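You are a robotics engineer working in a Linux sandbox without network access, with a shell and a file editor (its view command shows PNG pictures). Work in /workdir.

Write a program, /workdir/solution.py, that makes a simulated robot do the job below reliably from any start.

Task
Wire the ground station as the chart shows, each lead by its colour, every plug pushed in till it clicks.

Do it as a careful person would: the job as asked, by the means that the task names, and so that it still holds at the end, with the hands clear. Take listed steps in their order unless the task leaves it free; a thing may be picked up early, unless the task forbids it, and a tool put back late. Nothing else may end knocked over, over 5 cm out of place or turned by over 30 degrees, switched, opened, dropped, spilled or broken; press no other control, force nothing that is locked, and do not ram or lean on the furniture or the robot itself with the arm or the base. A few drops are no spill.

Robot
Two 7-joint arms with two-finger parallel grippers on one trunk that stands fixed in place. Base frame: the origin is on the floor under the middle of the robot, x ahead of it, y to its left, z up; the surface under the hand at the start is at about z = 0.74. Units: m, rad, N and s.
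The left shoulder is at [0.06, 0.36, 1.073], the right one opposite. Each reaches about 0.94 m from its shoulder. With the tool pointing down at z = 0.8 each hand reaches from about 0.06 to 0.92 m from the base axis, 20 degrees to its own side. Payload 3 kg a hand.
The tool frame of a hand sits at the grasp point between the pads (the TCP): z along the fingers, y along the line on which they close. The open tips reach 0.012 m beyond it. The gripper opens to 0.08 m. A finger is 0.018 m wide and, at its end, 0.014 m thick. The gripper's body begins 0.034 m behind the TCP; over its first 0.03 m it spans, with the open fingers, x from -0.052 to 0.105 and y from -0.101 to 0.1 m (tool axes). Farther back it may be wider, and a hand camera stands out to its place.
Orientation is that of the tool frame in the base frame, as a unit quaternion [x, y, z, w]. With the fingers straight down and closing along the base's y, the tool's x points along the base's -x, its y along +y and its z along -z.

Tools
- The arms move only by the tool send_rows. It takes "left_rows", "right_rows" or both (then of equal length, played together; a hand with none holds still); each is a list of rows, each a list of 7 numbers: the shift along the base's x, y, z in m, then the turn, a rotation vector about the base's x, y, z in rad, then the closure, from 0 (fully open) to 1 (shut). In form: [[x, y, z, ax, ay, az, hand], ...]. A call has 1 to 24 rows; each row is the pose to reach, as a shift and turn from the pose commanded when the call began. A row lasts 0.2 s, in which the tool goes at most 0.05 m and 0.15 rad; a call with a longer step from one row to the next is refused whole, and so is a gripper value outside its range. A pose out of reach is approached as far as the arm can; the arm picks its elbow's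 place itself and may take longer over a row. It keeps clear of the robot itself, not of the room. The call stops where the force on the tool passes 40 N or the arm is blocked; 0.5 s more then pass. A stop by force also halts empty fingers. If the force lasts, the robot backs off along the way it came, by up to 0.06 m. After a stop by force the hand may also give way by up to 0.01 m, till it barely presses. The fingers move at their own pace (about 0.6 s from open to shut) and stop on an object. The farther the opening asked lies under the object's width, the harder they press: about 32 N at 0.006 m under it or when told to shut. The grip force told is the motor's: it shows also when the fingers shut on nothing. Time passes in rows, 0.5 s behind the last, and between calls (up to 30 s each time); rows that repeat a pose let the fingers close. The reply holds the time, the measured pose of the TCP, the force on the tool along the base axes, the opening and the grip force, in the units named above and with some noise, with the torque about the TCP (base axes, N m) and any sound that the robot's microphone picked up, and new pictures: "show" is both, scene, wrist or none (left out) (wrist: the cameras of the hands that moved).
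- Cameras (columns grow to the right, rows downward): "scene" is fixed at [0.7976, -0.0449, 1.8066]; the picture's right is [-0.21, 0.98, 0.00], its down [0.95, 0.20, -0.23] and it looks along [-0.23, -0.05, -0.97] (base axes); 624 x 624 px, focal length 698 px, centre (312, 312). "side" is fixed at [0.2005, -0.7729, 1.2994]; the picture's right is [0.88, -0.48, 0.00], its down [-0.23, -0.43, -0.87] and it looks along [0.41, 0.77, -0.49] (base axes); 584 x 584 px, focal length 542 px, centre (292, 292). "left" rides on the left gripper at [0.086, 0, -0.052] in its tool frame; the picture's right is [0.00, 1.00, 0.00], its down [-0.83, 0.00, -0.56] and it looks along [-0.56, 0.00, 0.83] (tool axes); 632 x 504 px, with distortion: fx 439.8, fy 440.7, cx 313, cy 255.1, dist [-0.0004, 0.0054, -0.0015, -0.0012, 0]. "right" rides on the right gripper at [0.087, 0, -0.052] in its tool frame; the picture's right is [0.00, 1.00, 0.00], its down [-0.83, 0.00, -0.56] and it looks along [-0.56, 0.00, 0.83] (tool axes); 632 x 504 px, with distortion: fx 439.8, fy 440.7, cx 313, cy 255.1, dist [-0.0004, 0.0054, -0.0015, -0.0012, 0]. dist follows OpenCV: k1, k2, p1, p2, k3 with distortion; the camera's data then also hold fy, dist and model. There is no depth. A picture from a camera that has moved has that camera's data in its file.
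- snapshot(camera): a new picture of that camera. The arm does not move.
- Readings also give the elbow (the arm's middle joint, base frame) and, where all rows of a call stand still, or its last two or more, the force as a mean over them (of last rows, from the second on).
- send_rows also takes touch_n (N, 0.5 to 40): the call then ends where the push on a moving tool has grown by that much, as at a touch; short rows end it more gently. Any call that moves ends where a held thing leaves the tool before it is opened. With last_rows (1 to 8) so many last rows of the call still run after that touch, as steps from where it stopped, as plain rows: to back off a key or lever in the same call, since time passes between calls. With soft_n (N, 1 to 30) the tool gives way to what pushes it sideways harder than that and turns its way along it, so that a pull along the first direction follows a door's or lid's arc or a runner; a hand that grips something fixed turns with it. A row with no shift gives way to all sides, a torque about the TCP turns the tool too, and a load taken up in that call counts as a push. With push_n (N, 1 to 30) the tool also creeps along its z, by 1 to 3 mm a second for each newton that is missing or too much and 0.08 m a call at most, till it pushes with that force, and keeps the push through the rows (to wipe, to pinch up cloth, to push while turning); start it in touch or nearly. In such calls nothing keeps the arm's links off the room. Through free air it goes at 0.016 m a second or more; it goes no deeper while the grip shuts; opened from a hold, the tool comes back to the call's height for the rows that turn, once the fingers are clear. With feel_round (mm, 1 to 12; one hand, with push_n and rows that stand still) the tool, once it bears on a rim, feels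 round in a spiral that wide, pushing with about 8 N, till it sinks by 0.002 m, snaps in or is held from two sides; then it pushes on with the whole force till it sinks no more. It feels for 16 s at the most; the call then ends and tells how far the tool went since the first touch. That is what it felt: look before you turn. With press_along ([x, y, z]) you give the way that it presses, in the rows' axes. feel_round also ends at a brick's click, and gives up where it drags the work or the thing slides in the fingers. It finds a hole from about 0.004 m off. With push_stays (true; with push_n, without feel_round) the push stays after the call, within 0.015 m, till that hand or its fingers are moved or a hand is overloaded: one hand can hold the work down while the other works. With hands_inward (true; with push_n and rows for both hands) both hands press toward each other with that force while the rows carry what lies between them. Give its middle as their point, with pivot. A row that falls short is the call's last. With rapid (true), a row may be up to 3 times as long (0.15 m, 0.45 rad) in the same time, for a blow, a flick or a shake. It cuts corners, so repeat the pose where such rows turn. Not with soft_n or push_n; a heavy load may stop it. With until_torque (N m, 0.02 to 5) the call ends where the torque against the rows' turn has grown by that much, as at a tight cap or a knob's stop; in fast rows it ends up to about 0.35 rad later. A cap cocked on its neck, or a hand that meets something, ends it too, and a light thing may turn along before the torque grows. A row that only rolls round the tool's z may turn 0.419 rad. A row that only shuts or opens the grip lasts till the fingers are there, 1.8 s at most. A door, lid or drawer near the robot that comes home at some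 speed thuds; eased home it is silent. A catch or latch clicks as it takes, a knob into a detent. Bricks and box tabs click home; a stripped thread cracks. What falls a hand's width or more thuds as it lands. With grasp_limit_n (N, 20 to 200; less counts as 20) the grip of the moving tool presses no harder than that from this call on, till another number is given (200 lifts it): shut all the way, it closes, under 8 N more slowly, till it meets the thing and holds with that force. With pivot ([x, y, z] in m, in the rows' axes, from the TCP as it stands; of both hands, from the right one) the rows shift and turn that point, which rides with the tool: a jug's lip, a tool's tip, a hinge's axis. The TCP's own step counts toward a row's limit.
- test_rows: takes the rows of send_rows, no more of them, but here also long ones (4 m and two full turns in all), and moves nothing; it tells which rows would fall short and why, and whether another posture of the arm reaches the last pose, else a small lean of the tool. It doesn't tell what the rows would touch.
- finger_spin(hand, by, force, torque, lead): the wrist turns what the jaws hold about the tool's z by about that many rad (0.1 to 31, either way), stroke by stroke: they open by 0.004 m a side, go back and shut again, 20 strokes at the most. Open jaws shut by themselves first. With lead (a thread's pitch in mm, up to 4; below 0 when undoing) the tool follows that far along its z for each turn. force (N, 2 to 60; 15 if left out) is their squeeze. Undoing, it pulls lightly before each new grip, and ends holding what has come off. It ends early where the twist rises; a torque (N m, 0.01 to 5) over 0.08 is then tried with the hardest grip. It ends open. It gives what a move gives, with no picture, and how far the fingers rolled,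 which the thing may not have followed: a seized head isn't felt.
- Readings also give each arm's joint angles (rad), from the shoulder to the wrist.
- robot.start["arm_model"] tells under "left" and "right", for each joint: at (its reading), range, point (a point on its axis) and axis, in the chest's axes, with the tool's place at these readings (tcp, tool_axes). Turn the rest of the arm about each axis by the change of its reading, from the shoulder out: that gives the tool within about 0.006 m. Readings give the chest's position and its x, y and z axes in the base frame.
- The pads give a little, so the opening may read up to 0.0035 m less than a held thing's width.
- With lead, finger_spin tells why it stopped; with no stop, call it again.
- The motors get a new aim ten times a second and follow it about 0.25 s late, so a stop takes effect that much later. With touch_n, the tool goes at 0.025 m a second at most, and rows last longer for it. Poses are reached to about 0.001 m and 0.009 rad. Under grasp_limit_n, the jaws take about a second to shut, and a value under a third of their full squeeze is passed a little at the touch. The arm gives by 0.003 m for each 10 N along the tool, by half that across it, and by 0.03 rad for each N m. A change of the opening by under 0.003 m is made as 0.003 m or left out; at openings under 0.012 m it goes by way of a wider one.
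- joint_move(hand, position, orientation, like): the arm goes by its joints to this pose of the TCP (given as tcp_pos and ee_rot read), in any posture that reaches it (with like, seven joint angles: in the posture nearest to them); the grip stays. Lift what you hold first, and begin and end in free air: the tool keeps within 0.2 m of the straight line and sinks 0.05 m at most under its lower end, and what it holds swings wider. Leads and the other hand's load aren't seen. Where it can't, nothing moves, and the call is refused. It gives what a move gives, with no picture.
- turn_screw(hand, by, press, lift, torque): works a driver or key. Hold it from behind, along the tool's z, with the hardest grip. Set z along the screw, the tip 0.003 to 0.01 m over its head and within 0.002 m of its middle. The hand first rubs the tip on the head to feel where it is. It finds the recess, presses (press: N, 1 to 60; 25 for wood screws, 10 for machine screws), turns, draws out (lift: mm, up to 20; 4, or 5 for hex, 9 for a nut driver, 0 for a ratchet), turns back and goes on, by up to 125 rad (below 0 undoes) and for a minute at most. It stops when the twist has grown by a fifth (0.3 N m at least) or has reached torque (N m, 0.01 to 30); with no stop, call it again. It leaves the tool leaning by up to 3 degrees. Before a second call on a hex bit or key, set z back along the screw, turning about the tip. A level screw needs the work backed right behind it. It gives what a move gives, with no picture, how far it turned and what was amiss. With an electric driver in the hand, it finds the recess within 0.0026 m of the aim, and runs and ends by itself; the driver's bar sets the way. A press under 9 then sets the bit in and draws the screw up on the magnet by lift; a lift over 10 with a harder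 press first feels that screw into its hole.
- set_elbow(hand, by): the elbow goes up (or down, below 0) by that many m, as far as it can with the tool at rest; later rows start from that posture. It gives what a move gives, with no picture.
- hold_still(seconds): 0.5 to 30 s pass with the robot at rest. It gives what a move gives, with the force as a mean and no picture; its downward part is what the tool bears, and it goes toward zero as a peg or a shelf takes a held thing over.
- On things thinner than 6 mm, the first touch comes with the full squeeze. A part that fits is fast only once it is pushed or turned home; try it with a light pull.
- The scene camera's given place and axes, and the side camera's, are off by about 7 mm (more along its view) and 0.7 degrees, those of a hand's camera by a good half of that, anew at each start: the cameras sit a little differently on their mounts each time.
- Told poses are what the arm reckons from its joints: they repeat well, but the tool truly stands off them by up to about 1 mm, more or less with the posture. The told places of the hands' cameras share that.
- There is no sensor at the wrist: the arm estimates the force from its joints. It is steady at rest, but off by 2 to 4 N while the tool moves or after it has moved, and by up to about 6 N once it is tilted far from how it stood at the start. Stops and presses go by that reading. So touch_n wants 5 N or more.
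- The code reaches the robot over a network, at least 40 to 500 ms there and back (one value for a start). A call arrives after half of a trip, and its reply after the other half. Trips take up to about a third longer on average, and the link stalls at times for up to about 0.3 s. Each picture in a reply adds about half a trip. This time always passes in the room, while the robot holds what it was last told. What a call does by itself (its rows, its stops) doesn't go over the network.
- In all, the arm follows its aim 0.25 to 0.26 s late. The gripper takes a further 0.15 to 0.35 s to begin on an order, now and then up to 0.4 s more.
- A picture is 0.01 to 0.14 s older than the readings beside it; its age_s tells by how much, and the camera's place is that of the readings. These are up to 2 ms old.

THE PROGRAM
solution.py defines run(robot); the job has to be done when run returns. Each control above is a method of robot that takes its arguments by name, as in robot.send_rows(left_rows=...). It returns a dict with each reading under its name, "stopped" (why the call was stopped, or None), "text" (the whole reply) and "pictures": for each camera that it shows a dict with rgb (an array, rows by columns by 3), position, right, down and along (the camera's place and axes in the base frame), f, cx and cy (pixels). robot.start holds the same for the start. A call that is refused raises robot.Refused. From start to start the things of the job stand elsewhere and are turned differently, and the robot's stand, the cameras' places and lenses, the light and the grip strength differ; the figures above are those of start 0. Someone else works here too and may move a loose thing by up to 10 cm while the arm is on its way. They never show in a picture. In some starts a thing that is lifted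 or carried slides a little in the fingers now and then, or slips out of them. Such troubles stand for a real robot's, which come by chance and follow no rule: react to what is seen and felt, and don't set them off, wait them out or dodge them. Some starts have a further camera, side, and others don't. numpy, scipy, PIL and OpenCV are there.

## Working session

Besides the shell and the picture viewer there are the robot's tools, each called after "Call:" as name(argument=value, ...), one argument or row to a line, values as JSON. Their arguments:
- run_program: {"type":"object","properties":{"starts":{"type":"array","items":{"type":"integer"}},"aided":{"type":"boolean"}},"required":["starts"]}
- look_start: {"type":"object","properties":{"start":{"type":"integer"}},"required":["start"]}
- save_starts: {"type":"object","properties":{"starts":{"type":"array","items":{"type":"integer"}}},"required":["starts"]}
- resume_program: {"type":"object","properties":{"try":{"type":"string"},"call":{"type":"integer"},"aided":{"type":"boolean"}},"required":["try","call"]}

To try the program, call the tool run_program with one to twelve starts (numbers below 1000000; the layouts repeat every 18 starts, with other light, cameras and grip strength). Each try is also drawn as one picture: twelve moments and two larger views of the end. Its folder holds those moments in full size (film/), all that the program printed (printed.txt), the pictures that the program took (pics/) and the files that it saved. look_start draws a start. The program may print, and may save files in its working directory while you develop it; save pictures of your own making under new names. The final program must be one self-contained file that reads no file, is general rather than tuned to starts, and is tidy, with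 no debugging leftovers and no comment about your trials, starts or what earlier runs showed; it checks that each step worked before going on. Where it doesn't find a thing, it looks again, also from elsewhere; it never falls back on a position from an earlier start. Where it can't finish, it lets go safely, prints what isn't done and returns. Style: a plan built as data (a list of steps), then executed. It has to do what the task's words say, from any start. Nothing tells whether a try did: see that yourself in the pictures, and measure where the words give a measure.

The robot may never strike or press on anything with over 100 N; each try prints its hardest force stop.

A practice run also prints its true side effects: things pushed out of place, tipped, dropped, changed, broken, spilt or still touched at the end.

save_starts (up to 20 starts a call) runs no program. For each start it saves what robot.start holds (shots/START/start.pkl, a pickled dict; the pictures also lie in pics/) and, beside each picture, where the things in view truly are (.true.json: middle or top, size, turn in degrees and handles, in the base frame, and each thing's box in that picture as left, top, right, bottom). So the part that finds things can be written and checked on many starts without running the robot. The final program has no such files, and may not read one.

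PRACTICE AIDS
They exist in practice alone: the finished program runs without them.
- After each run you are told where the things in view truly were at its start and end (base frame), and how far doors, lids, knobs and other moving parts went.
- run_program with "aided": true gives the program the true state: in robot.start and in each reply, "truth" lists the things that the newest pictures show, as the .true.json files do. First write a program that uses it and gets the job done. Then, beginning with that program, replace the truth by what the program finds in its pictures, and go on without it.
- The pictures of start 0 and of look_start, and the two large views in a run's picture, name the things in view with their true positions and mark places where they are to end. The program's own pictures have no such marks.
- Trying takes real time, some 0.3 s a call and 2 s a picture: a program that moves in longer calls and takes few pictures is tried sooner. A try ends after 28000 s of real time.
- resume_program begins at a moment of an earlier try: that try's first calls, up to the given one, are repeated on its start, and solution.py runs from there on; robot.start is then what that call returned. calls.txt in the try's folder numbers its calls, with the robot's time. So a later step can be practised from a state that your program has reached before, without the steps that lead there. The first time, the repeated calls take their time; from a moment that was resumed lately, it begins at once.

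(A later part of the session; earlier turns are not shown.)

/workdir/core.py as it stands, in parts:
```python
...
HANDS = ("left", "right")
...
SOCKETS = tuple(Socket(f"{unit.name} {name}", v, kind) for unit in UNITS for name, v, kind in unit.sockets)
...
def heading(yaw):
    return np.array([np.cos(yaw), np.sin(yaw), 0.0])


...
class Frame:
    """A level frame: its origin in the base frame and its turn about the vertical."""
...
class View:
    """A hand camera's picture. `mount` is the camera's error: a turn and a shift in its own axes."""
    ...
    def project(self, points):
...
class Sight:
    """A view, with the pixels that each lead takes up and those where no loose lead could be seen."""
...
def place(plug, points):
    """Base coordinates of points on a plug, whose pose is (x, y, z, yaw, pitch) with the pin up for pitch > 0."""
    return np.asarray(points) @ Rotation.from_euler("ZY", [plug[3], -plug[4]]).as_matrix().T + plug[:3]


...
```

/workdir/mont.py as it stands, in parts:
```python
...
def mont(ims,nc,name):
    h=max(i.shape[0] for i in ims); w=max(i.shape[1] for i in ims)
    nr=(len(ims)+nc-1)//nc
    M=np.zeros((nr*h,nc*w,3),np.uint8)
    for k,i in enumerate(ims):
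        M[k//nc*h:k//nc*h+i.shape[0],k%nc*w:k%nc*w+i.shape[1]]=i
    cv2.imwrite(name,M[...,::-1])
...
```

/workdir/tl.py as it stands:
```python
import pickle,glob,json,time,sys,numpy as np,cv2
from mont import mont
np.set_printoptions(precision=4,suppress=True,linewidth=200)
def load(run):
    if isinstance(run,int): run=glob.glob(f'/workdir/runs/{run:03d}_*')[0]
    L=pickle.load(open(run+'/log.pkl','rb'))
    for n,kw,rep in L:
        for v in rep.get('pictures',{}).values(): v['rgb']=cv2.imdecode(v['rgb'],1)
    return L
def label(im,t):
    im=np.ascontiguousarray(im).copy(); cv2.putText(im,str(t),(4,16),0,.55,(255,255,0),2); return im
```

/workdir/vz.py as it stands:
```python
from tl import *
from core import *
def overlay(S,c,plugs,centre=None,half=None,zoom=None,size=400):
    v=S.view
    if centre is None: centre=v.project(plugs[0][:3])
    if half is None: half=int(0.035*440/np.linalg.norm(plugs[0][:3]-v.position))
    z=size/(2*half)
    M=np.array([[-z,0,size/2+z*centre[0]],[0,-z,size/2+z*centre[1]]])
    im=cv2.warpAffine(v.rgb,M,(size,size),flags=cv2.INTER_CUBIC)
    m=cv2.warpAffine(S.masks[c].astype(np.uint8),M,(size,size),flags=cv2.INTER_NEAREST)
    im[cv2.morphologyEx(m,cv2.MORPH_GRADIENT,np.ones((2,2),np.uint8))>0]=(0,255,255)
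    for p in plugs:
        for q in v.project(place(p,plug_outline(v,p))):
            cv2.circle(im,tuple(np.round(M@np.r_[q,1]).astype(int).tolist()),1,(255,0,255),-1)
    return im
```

```bash
cd /workdir; cut -c1-220 runs/006_start0/trace.txt | head -150
```

```text
[6 16.8] WIRE (#1yellow)
[7 19.8]   survey (yellow) -> (([-175.9 118.9 6.2 -9° -0.3°] [-192.5 29.1 6.1 -9° -0.7°]))
[7 19.8]   choose_grip  -> (G(0.0 left [-177.9 119.3 15.0 -9° 3.0°] off2 D))
[8 23.6]   look_closely  -> ([-175.6 117.9 6.8 -9° -0.1°])
[8 23.6]   choose_grip  -> (G(0.0 left [-177.6 118.2 15.0 -9° 3.0°] off2 D))
[11 30.1]   take  -> True
[12 33.8]   measure_held  -> [-60.0 209.8 43.8 -0° -0.7°]
[14 39.8]    < stopped in row 4 (left hand): it sank and bears again, or is held from two sides; the commanded pose is now the measured one snap
[14 39.8]   insert  -> False
[15 42.9]    < None pop
[16 45.5]   put_back (#1yellow G(0.0 left [-177.6 118.2 15.0 -9° 3.0°] off2 D)) -> None
[19 52.6]   survey (yellow) -> (([-189.3 29.5 6.0 -45° -0.0°] [-117.4 212.2 6.1 -4° -0.2°]))
[19 52.6]   choose_grip  -> (G(0.9 left [-119.4 212.3 18.0 -4° 3.0°] off2 D))
[20 56.3]   look_closely  -> ([-116.9 210.8 6.8 -4° 0.4°])
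[20 56.3]   choose_grip  -> (G(0.8 left [-118.9 211.0 18.0 -4° 3.0°] off2 D))
[23 62.5]   take  -> True
[24 65.3]   measure_held  -> [-60.1 210.3 43.5 0° 0.0°]
[26 72.1]    < stopped in row 4 (left hand): it sank and bears again, or is held from two sides; the commanded pose is now the measured one snap
[26 72.1]   insert  -> True
[28 76.8] WIRE (#2yellow)
[29 79.0]   survey (yellow) -> (([-186.8 30.1 6.1 -45° 0.2°]))
[29 79.0]   choose_grip  -> (G(0.3 left [-188.2 31.5 15.0 -45° 3.0°] off2 D))
[30 83.2]   look_closely  -> ([-186.7 29.0 6.8 -45° -0.4°])
[30 83.2]   choose_grip  -> (G(0.3 left [-188.1 30.4 15.0 -45° 3.0°] off2 D))
[33 89.5]   take  -> True
[34 93.1]   measure_held  -> [-60.2 138.3 44.4 0° 0.5°]
[36 99.8]    < stopped in row 4 (left hand): it sank and bears again, or is held from two sides; the commanded pose is now the measured one snap
[36 99.8]   insert  -> True
[38 104.7] WIRE (#9blue)
[39 107.0]   survey (blue) -> (([-71.7 -175.1 6.0 21° -0.4°] [-82.7 -78.5 5.9 14° -0.4°]))
[39 107.0]   choose_grip  -> (G(0.1 right [-73.5 -175.8 14.6 21° 3.0°] off2 D))
[40 110.9]   look_closely  -> ([-69.8 -175.3 6.3 21° -0.9°])
[40 110.9]   choose_grip  -> (G(0.1 right [-71.7 -176.0 14.6 21° 3.0°] off2 D))
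[43 117.5]   take  -> True
[44 120.6]   measure_held  -> [-61.6 -261.8 43.1 0° 1.3°]
[46 127.5]    < stopped in row 4 (right hand): it sank and bears again, or is held from two sides; the commanded pose is now the measured one snap
[46 127.5]   insert  -> True
[48 132.1] WIRE (#7blue)
[49 134.6]   survey (blue) -> (([-82.6 -78.4 6.0 14° -0.7°]))
[49 134.6]   choose_grip  -> (G(0.0 right [-84.5 -78.9 14.6 14° 3.0°] off2 D))
[50 138.3]   look_closely  -> ([-83.6 -81.1 6.3 15° -0.4°])
[50 138.3]   choose_grip  -> (G(0.0 right [-85.5 -81.6 14.6 15° 3.0°] off2 D))
[53 144.5]   take  -> True
[54 147.4]   measure_held  -> [-61.1 -138.0 43.5 -1° 1.3°]
[56 154.2]    < stopped in row 4 (right hand): it sank and bears again, or is held from two sides; the commanded pose is now the measured one snap
[56 154.2]   insert  -> True
[58 158.9] WIRE (#4white)
[59 161.3]   survey (white) -> (([-84.5 -234.3 6.1 32° -0.0°] [-142.7 -142.9 5.9 35° -0.1°]))
[59 161.3]   choose_grip  -> (G(5.7 right [-251.2 -225.9 12.7 40° 3.0°] off137 shift))
[60 165.2]   look_closely  -> ([-140.5 -143.8 6.0 37° -1.4°])
[60 165.2]   choose_grip  -> (G(5.7 right [-250.0 -225.7 12.7 42° 3.0°] off137 shift))
[63 172.3]   take  -> True
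[63 172.3]   free_spot  -> [-272.2 -281.8 12.7 42° 3.0°]
[65 176.5]   shift  -> None
[68 184.0]   survey (white) -> (([-84.5 -234.5 6.1 32° 0.0°] [-187.5 -176.6 6.0 54° 0.1°]))
[68 184.0]   choose_grip  -> (G(2.3 right [-191.7 -182.2 17.6 54° 3.0°] off7 D))
[69 188.2]   look_closely  -> ([-185.5 -176.5 6.4 54° -1.0°])
[69 188.2]   choose_grip  -> (G(1.7 right [-186.7 -178.1 17.6 54° 3.0°] off2 D))
[72 194.6]   take  -> True
[73 199.1]   measure_held  -> [-65.2 34.3 38.8 -2° -34.1°]
[75 219.8]   insert  -> False
[77 225.1]   put_back (#4white G(1.7 right [-186.7 -178.1 17.6 54° 3.0°] off2 D)) -> None
[80 232.7]   survey (white) -> (([-115.6 35.0 6.0 27° -0.7°] [-81.1 -236.5 6.1 24° -0.0°]))
[80 232.7]   choose_grip  -> (G(0.4 right [-117.4 34.1 14.6 27° 3.0°] off2 D))
[81 236.9]   look_closely  -> ([-115.7 33.3 6.7 28° -1.4°])
[81 236.9]   choose_grip  -> (G(0.4 right [-117.5 32.3 14.6 28° 3.0°] off2 D))
[84 243.2]   take  -> True
[85 246.2]   measure_held  -> [-62.6 31.9 39.9 -1° -30.5°]
[87 266.5]   insert  -> False
[89 271.8]   put_back (#4white G(0.4 right [-117.5 32.3 14.6 28° 3.0°] off2 D)) -> None
[92 279.5]   survey (white) -> (([-114.8 32.8 6.0 31° -0.7°] [-79.1 -237.4 6.0 20° -0.1°]))
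[92 279.5]   choose_grip  -> (G(0.4 right [-116.6 31.7 14.6 31° 3.0°] off2 D))
[93 283.6]   look_closely  -> ([-115.1 30.8 6.4 32° -1.6°])
[93 283.6]   choose_grip  -> (G(0.4 right [-116.8 29.8 14.6 32° 3.0°] off2 D))
[96 289.9]   take  -> True
[97 293.1]   measure_held  -> [-63.5 32.4 38.8 -1° -33.9°]
[99 313.6]   insert  -> False
[101 319.1]   put_back (#4white G(0.4 right [-116.8 29.8 14.6 32° 3.0°] off2 D)) -> None
[104 326.9]   survey (white) -> (([-116.0 34.0 6.0 30° -0.9°] [-79.2 -238.5 6.1 19° -0.0°]))
[104 326.9]   choose_grip  -> (G(0.4 right [-117.7 33.0 14.6 30° 3.0°] off2 D))
[105 330.9]   look_closely  -> ([-116.5 32.1 6.4 30° -1.5°])
[105 330.9]   choose_grip  -> (G(0.4 right [-118.2 31.1 14.6 30° 3.0°] off2 D))
[108 337.1]   take  -> True
[109 340.4]   measure_held  -> [-62.5 31.7 38.4 -4° -30.7°]
[111 361.0]   insert  -> False
[113 366.6]   put_back (#4white G(0.4 right [-118.2 31.1 14.6 30° 3.0°] off2 D)) -> None
[116 374.3]   survey (white) -> (([-115.6 35.2 6.0 28° -0.4°] [-78.0 -239.3 6.1 16° 0.1°]))
[116 374.3]   choose_grip  -> (G(0.4 right [-117.4 34.2 14.6 28° 3.0°] off2 D))
[117 378.4]   look_closely  -> ([-115.7 33.7 6.5 28° -1.3°])
[117 378.4]   choose_grip  -> (G(0.4 right [-117.5 32.8 14.6 28° 3.0°] off2 D))
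[118 380.8]   take  -> False
[121 388.3]   survey (white) -> (([-115.4 35.2 6.1 28° -0.9°] [-77.9 -239.5 6.1 16° -0.0°]))
[121 388.3]   choose_grip  -> (G(2.4 right [-117.2 34.3 14.6 28° 3.0°] off2 D))
[122 392.4]   look_closely  -> ([-115.4 33.6 6.3 28° -1.0°])
[122 392.4]   choose_grip  -> (G(2.4 right [-117.2 32.7 14.6 28° 3.0°] off2 D))
[125 398.9]   take  -> True
[126 401.9]   measure_held  -> [-65.1 32.4 38.4 -2° -28.6°]
[126 401.9]   insert  -> False
[128 406.9]   put_back (#4white G(2.4 right [-117.2 32.7 14.6 28° 3.0°] off2 D)) -> None
[130 412.6] Not done: the white plug didn't go into RECORDER OUT
[130 412.6] WIRE (#8white)
[131 415.0]   survey (white) -> (([-116.2 35.4 6.1 29° -0.8°] [-77.8 -239.9 6.0 15° -0.1°]))
[131 415.0]   choose_grip  -> (G(2.5 right [-79.7 -240.4 17.6 15° 3.0°] off2 D))
[132 418.7]   look_closely  -> ([-76.7 -240.3 6.5 15° -1.0°])
[132 418.7]   choose_grip  -> (G(0.4 right [-78.6 -240.8 14.6 15° 3.0°] off2 D))
[135 425.1]   take  -> True
[136 427.9]   measure_held  -> [-68.1 -211.9 35.5 1° -23.6°]
[136 427.9]   insert  -> False
[138 433.1]    < stopped in row 8 (right hand): the force on the tool changed by as much as was asked; the commanded pose now lies on the row's line, as far along as t None
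[138 433.1]   put_back (#8white G(0.4 right [-78.6 -240.8 14.6 15° 3.0°] off2 D)) -> None
[141 439.9]   survey (white) -> (([-115.2 34.0 6.1 40° 0.7°] [-121.8 -212.1 6.1 -4° -0.1°]))
[141 439.9]   choose_grip  -> (G(0.0 right [-123.8 -211.9 14.6 -4° 3.0°] off2 D))
[142 443.4]   look_closely  -> ([-120.9 -212.4 6.6 -4° -0.8°])
[142 443.4]   choose_grip  -> (G(0.0 right [-122.9 -212.2 14.6 -4° 3.0°] off2 D))
[145 449.7]   take  -> True
[146 452.5]   measure_held  -> [-66.1 -211.1 37.9 -1° -33.1°]
[148 473.2]   insert  -> False
[150 478.5]   put_back (#8white G(0.0 right [-122.9 -212.2 14.6 -4° 3.0°] off2 D)) -> None
[153 485.5]   survey (white) -> (([-115.2 33.6 6.0 42° 0.8°] [-117.1 -211.8 6.0 -2° -0.0°]))
[153 485.5]   choose_grip  -> (G(0.0 right [-119.1 -211.7 14.6 -2° 3.0°] off2 D))
[154 489.0]   look_closely  -> ([-116.3 -212.5 6.6 -2° -0.5°])
[154 489.0]   choose_grip  -> (G(0.0 right [-118.3 -212.5 14.6 -2° 3.0°] off2 D))
[155 491.4]   take  -> False
[158 498.1]   survey (white) -> (([-117.3 -212.1 6.0 -2° -0.2°] [-115.3 33.8 6.0 42° 0.4°]))
[158 498.1]   choose_grip  -> (G(2.0 right [-119.3 -212.1 14.6 -2° 3.0°] off2 D))
[159 501.6]   look_closely  -> ([-116.2 -212.3 6.6 -2° -1.0°])
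[159 501.6]   choose_grip  -> (G(2.0 right [-118.2 -212.3 14.6 -2° 3.0°] off2 D))
[162 508.2]   take  -> True
[163 511.0]   measure_held  -> [-66.9 -212.7 39.1 -0° -21.6°]
[163 511.0]   insert  -> False
[165 516.0]   put_back (#8white G(2.0 right [-118.2 -212.3 14.6 -2° 3.0°] off2 D)) -> None
[168 522.9]   survey (white) -> (([-115.2 33.8 6.1 42° 0.5°] [-121.6 -211.2 6.0 -2° -0.3°]))
[168 522.9]   choose_grip  -> (G(0.6 right [-132.6 -210.8 14.6 -2° 3.0°] off11 D))
[169 526.4]   look_closely  -> ([-120.4 -212.3 6.8 -2° -0.5°])
[169 526.4]   choose_grip  -> (G(0.6 right [-131.4 -211.9 14.6 -2° 3.0°] off11 D))
[172 532.5]   take  -> True
[173 535.4]   measure_held  -> [-63.1 -213.5 35.1 -1° -30.5°]
[175 555.4]   insert  -> False
[177 560.6]   put_back (#8white G(0.6 right [-131.4 -211.9 14.6 -2° 3.0°] off11 D)) -> None
[180 568.7]   survey (white) -> (([-112.2 -213.0 6.0 -2° -0.4°] [-115.2 33.5 6.0 43° 0.3°]))
[180 568.7]   choose_grip  -> (G(2.0 right [-114.2 -212.9 14.6 -2° 3.0°] off2 D))
[181 572.9]   look_closely  -> ([-111.1 -214.0 6.5 -2° -0.4°])
[181 572.9]   choose_grip  -> (G(2.0 right [-113.1 -214.0 14.6 -2° 3.0°] off2 D))
[184 579.2]   take  -> True
[185 582.0]   measure_held  -> [-66.8 -212.1 38.1 -0° -22.4°]
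[185 582.0]   insert  -> False
[187 587.0]   put_back (#8white G(2.0 right [-113.1 -214.0 14.6 -2° 3.0°] off2 D)) -> None
[190 594.5]   survey (white) -> (([-114.9 33.6 6.1 43° 0.8°] [-121.4 -211.5 6.0 -0° -0.2°]))
[190 594.5]   choose_grip  -> (G(0.6 right [-132.4 -211.3 14.6 -0° 3.0°] off11 D))
[191 598.0]   look_closely  -> ([-120.3 -212.1 6.7 -1° -0.7°])
```

View /workdir/runs/006_start0/film.png

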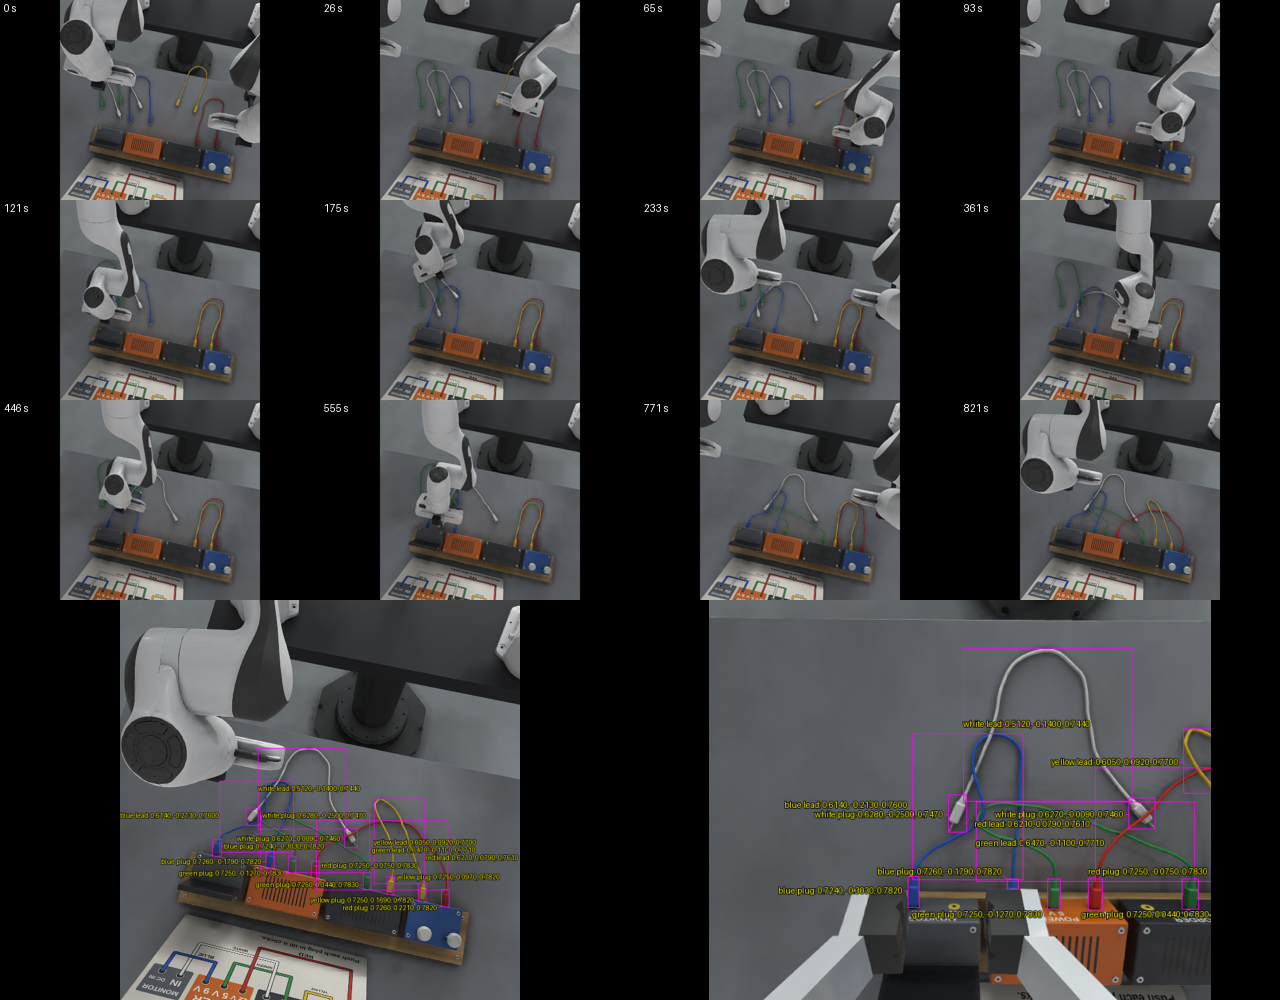

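```bash
cd /workdir && cat >> vz.py <<'E'
WIRING=dict(zip(SOCKETS,[dict(r='red',y='yellow',g='green',w='white',b='blue')[c] for c in 'ryygwrgbwb']))
class Run:
    def __init__(s,d):
        if not d.startswith('/'): d=glob.glob(f'/workdir/runs/{d}')[0]
        s.d=d; s.L=pickle.load(open(d+'/log.pkl','rb')); s.E=pickle.load(open(d+'/events.pkl','rb'))
        s.cal=s.E[-1][5]; s.st={h:Frame(c[1],c[2]) for h,c in s.cal.items()}
    def rep(s,i):
        r=dict(s.L[i][2]); r['pictures']={k:{**v,'rgb':cv2.imdecode(v['rgb'],1)} for k,v in r.get('pictures',{}).items()}; return r
    def view(s,i,h=None):
        r=s.rep(i); h=h or [k for k in r['pictures'] if k in HANDS][0]
        return View(r,h,s.cal[h][0])
    def sight(s,i,h=None):
        v=s.view(i,h); return Sight(v,s.st[v.hand])
    def truth(s,i,c):
        out=[]
        for t in s.L[i][2].get('truth',[]):
            if t['name']==c+' plug':
                yaw=np.radians(t['yaw']+90); p=np.array(t['centre'])
                out.append(np.r_[p+heading(yaw)*(0.025-t['size'][2]/2),yaw,np.radians(90-t['tilt'])])
        return out
    def pics(s,idx,path='v/w.png',nc=3,scale=1):
        ims=[]
        for i in idx:
            for h,p in s.rep(i)['pictures'].items():
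                im=p['rgb'][::-1,::-1] if h in HANDS else p['rgb']
                ims.append(label(cv2.resize(im,None,fx=scale,fy=scale,interpolation=cv2.INTER_AREA),f'{i} {h}'))
        mont(ims,nc,path)
E
cat > m4.py <<'E'
from vz import *
ims=[]
for d in ('006_start0','006_start3'):
    R=Run(d); n={}
    for name,c0,c1,a,out,cal,filled in R.E:
        if name=='measure_held':
            h,c=a[0],a[1]; i=c1-1; S=R.sight(i,h); p=out[0]
            T=R.truth(i,c); t=min(T,key=lambda t:np.linalg.norm(t[:3]-S.view.tcp))
            print(d,i,h,c,'true-tcp',(t[:3]-S.view.tcp)*1000,np.degrees(t[3:]), None if p is None else ((p[:3]-t[:3])*1000).round(1), None if p is None else np.degrees(p[3:]).round(1))
            n[c]=n.get(c,0)+1
            if n[c]<=(2 if c=='white' else 1): ims.append(label(overlay(S,c,[p if p is not None else t],centre=S.view.project(place(t,[-.008,0,0])),half=100,size=470),f'{i} {c}'))
mont(ims,4,'v/w.png')
R=Run('006_start0')
for i in (12,13,14,15): print(i,{k:v for k,v in R.L[i][1].items() if 'rows' not in k}); print(R.L[i][2]['text'][:520]); print([t for t in R.L[i][2].get('truth',[]) if 'yellow plug'==t['name']])
E
python3 m4.py
```

```text
006_start0 12 left yellow true-tcp [ 3.2  0.  -8.7] [0. 0.] [-3.3 -0.1  1.6] [-0.2 -0.7]
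006_start0 24 left yellow true-tcp [  2.3  -0.4 -11. ] [0. 0.] [-2.3  0.4  1.3] [0.1 0. ]
006_start0 34 left yellow true-tcp [ 2.9002 -0.1175 -7.5   ] [1. 0.] [-3.1  0.4  1.2] [0.3 0.5]
006_start0 44 right blue true-tcp [ 3.4  0.  -8.8] [0. 0.] [-1.8  0.3  0.9] [0.3 1.3]
006_start0 54 right blue true-tcp [ 3.4 -0.2 -6.8] [ 0. -1.] [-2.8  0.1  0.4] [-0.5  1.3]
006_start0 73 right white true-tcp [  2.5  -0.4 -10.3] [0. 0.] [-6.7  0.3 -4.4] [ -1.8 -34.1]
006_start0 85 right white true-tcp [ 1.6002 -0.4175 -7.8   ] [ 1. -1.] [-6.1 -0.  -3.2] [ -0.9 -30.5]
006_start0 97 right white true-tcp [ 1.8  0.5 -9. ] [0. 0.] [-6.9 -0.6 -3.4] [ -0.5 -33.9]
006_start0 109 right white true-tcp [ 2.6 -0.4 -7.5] [ 0. -1.] [-5.9 -0.2 -3.7] [ -3.7 -30.7]
006_start0 126 right white true-tcp [ 1.3 -0.4 -8.9] [0. 0.] [-7.6  0.4 -2.8] [ -1.6 -28.6]
006_start0 136 right white true-tcp [ -0.7998   0.1825 -11.    ] [1. 0.] [-7.5  0.2 -3.7] [  0.6 -23.6]
006_start0 146 right white true-tcp [ 4.8002  0.0825 -7.8   ] [1. 0.] [-7.5 -0.  -4.3] [ -1.5 -33.1]
006_start0 163 right white true-tcp [ 0.7 -0.5 -8.6] [ 0. -1.] [-7.3  0.4 -4.1] [ -0.3 -21.6]
006_start0 173 right white true-tcp [ 9.6 -0.2 -9.4] [0. 0.] [-4.5 -0.4 -7.1] [ -1.3 -30.5]
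006_start0 185 right white true-tcp [ 0.  -0.8 -9.7] [0. 0.] [-7.2  1.  -4.1] [ -0.2 -22.4]
006_start0 200 right green true-tcp [ 1.0998  0.3175 -9.5   ] [1. 1.] [-2.3 -0.4  0.2] [ 0.8 -1.9]
006_start0 210 right green true-tcp [ 12.2994   0.2349 -10.3   ] [2. 3.] [-0.2 -0.3 -0.4] [ 1.6 -0.6]
006_start0 245 left red true-tcp [ 3.   0.2 -8.3] [0. 0.] [-2.7 -0.2  1.6] [-0.5 -0.4]
006_start0 270 right red true-tcp [  2.3   0.  -11.5] [ 0. -1.] [-3.2  0.3  1.6] [ 0.1 -0.3]
006_start3 12 left yellow true-tcp [ 2.5 -0.1 -9.3] [0. 0.] [-4.5  0.3  2.5] [ 0.2 -2.2]
006_start3 24 left yellow true-tcp [ 2.6 -0.2 -8.9] [0. 0.] [-4.7  0.3  2.9] [-0.  -2.4]
006_start3 36 left yellow true-tcp [ 3.3  0.1 -8.7] [0. 0.] [-3.6 -0.   2.2] [ 0.4 -2.3]
006_start3 46 left yellow true-tcp [ 3.3002 -0.4825 -9.1   ] [-1.  0.] [-5.6  0.6  2.9] [-0.6 -2.2]
006_start3 58 left yellow true-tcp [ 4.2 -0.3 -7.8] [0. 0.] [-3.9  0.5  1.1] [ 0.4 -2. ]
006_start3 68 right blue true-tcp [ 4.2998 -0.4825 -8.4   ] [ 1. -4.] [-4. -0.  1.] [0.9 2.4]
006_start3 78 right blue true-tcp [ 2.   0.3 -7.7] [0. 0.] [-2.9 -0.8  0.6] [ 0.4 -1.2]
006_start3 88 right white true-tcp [  6.8  -0.4 -10.6] [0. 0.] [-2.9 -0.2 -6.3] [ -0.5 -30.7]
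006_start3 100 left white true-tcp [ 3.6 -0.1 -9.4] [0. 0.] [-6.3  0.2 -2. ] [  0.5 -24.7]
006_start3 112 left white true-tcp [  0.7002  -0.6825 -10.3   ] [-1. -1.] [-5.9  0.4 -0.8] [ -1.  -22.2]
006_start3 122 left white true-tcp [  0.9002  -0.1175 -10.2   ] [ 1. -4.] [-6.8 -0.  -2.1] [  0.1 -13.6]
006_start3 132 left white true-tcp [ 0.7  0.  -9.7] [ 0. -1.] [-6.   0.3 -0.9] [ -0.5 -23. ]
006_start3 142 left white true-tcp [  1.1002  -0.1175 -10.5   ] [ 1. -1.] [-6.1 -0.4 -0.8] [ -1.9 -23. ]
006_start3 152 left white true-tcp [ 0.7 -0.8 -9.9] [0. 0.] [-6.8  0.2 -1.4] [ -0.8 -22.5]
006_start3 267 left red true-tcp [  0.9  -0.3 -10.6] [0. 0.] [-3.5  0.2  1.6] [-0.1 -1.2]
006_start3 295 left red true-tcp [ 2.2  0.1 -9.1] [0. 0.] [-4.1  0.1  2.5] [-0.3 -1.7]
12 {'show': 'wrist'}
time_s: 33.8
left_tcp_pos: [0.6798, 0.169, 0.7907]
left_ee_rot: [-0.003, 1.0, -0.001, 0.027]
left_force: [0.5, 0.3, 0.1]
left_mean force: [0.44, 0.02, 0.09]
left_moment: [-0.11, -0.07, -0.07]
left_width: 0.0116
left_finger_force: 31.8
left_joint angles: [0.304, 0.693, -0.002, 1.85, -0.024, 0.548, 0.326]
left_elbow: [0.3131, 0.2809, 1.263]
right_tcp_pos: [0.5382, -0.4609, 1.0995]
right_ee_rot: [-0.002, 0.996, 0.0, -0.088]
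right_force: [0.5, -0.9, -2.0]
right_mean force: [0.53, -0.89, -2.0]
right_moment: [0.23, 0.05,
[{'name': 'yellow plug', 'centre': [0.684, 0.169, 0.782], 'size': [0.012, 0.012, 0.052], 'yaw': -90.0, 'tilt': 90, 'foot_top_z': [0.776, 0.788]}, {'name': 'yellow plug', 'centre': [0.554, -0.014, 0.746], 'size': [0.012, 0.012, 0.052], 'yaw': -116.0, 'tilt': 90, 'foot_top_z': [0.74, 0.752]}]
13 {}
time_s: 36.0
left_tcp_pos: [0.7093, 0.1699, 0.7894]
left_ee_rot: [-0.003, 1.0, -0.001, 0.027]
left_force: [0.3, 0.3, -0.4]
left_moment: [-0.19, 0.06, -0.01]
left_width: 0.0116
left_finger_force: 32.0
left_joint angles: [0.288, 0.763, -0.002, 1.721, -0.021, 0.607, 0.309]
left_elbow: [0.3262, 0.2811, 1.2449]
right_tcp_pos: [0.5382, -0.4608, 1.0996]
right_ee_rot: [-0.002, 0.996, 0.0, -0.087]
right_force: [0.2, -1.2, -2.1]
right_moment: [0.27, 0.0, -0.09]
right_width: 0.0236
right_finger_force: 0.0
right_joint angles: 
[{'name': 'yellow plug', 'centre': [0.714, 0.169, 0.781], 'size': [0.012, 0.012, 0.052], 'yaw': -90.0, 'tilt': 90, 'foot_top_z': [0.774, 0.787]}, {'name': 'yellow plug', 'centre': [0.554, -0.014, 0.746], 'size': [0.012, 0.012, 0.052], 'yaw': -121.0, 'tilt': 90, 'foot_top_z': [0.74, 0.752]}]
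14 {'push_n': 24.0, 'feel_round': 4, 'press_along': [0.9999901916623457, 0.004429060747516404, 0.0]}
time_s: 39.8
left_tcp_pos: [0.7238, 0.1693, 0.7911]
left_ee_rot: [-0.001, 1.0, 0.002, 0.021]
left_force: [-2.8, 0.5, 0.6]
left_mean force: [-10.06, 0.58, 2.56]
left_moment: [-0.09, -0.08, -0.05]
left_width: 0.0116
left_finger_force: 31.8
left_joint angles: [0.283, 0.798, -0.002, 1.642, -0.021, 0.661, 0.3]
left_elbow: [0.3331, 0.2809, 1.2348]
right_tcp_pos: [0.5382, -0.4608, 1.0995]
right_ee_rot: [-0.002, 0.996, 0.0, -0.088]
right_force: [0.4, -1.7, -2.5]
right_mean force: [0.23, -1.09, -2.18]
right_moment: [0.22, 0
[{'name': 'yellow plug', 'centre': [0.728, 0.169, 0.782], 'size': [0.012, 0.012, 0.052], 'yaw': -90.0, 'tilt': 89, 'foot_top_z': [0.776, 0.789]}, {'name': 'yellow plug', 'centre': [0.555, -0.014, 0.746], 'size': [0.012, 0.012, 0.052], 'yaw': -126.0, 'tilt': 90, 'foot_top_z': [0.74, 0.752]}]
15 {}
time_s: 42.9
left_tcp_pos: [0.6204, 0.1689, 0.7901]
left_ee_rot: [-0.002, 1.0, 0.001, 0.024]
left_force: [1.0, -0.3, -0.4]
left_moment: [0.18, 0.2, -0.07]
left_width: 0.0116
left_finger_force: 31.9
left_joint angles: [0.335, 0.576, -0.005, 2.075, -0.031, 0.447, 0.361]
left_elbow: [0.288, 0.281, 1.293]
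right_tcp_pos: [0.5382, -0.4608, 1.0995]
right_ee_rot: [-0.002, 0.996, 0.0, -0.088]
right_force: [-0.5, -1.1, -2.2]
right_moment: [0.24, 0.05, -0.19]
right_width: 0.0236
right_finger_force: 0.2
right_joint angles: [0.
[{'name': 'yellow plug', 'centre': [0.625, 0.169, 0.781], 'size': [0.012, 0.012, 0.052], 'yaw': -90.0, 'tilt': 90, 'foot_top_z': [0.775, 0.788]}, {'name': 'yellow plug', 'centre': [0.555, -0.014, 0.746], 'size': [0.012, 0.012, 0.052], 'yaw': -135.0, 'tilt': 90, 'foot_top_z': [0.74, 0.752]}]
```

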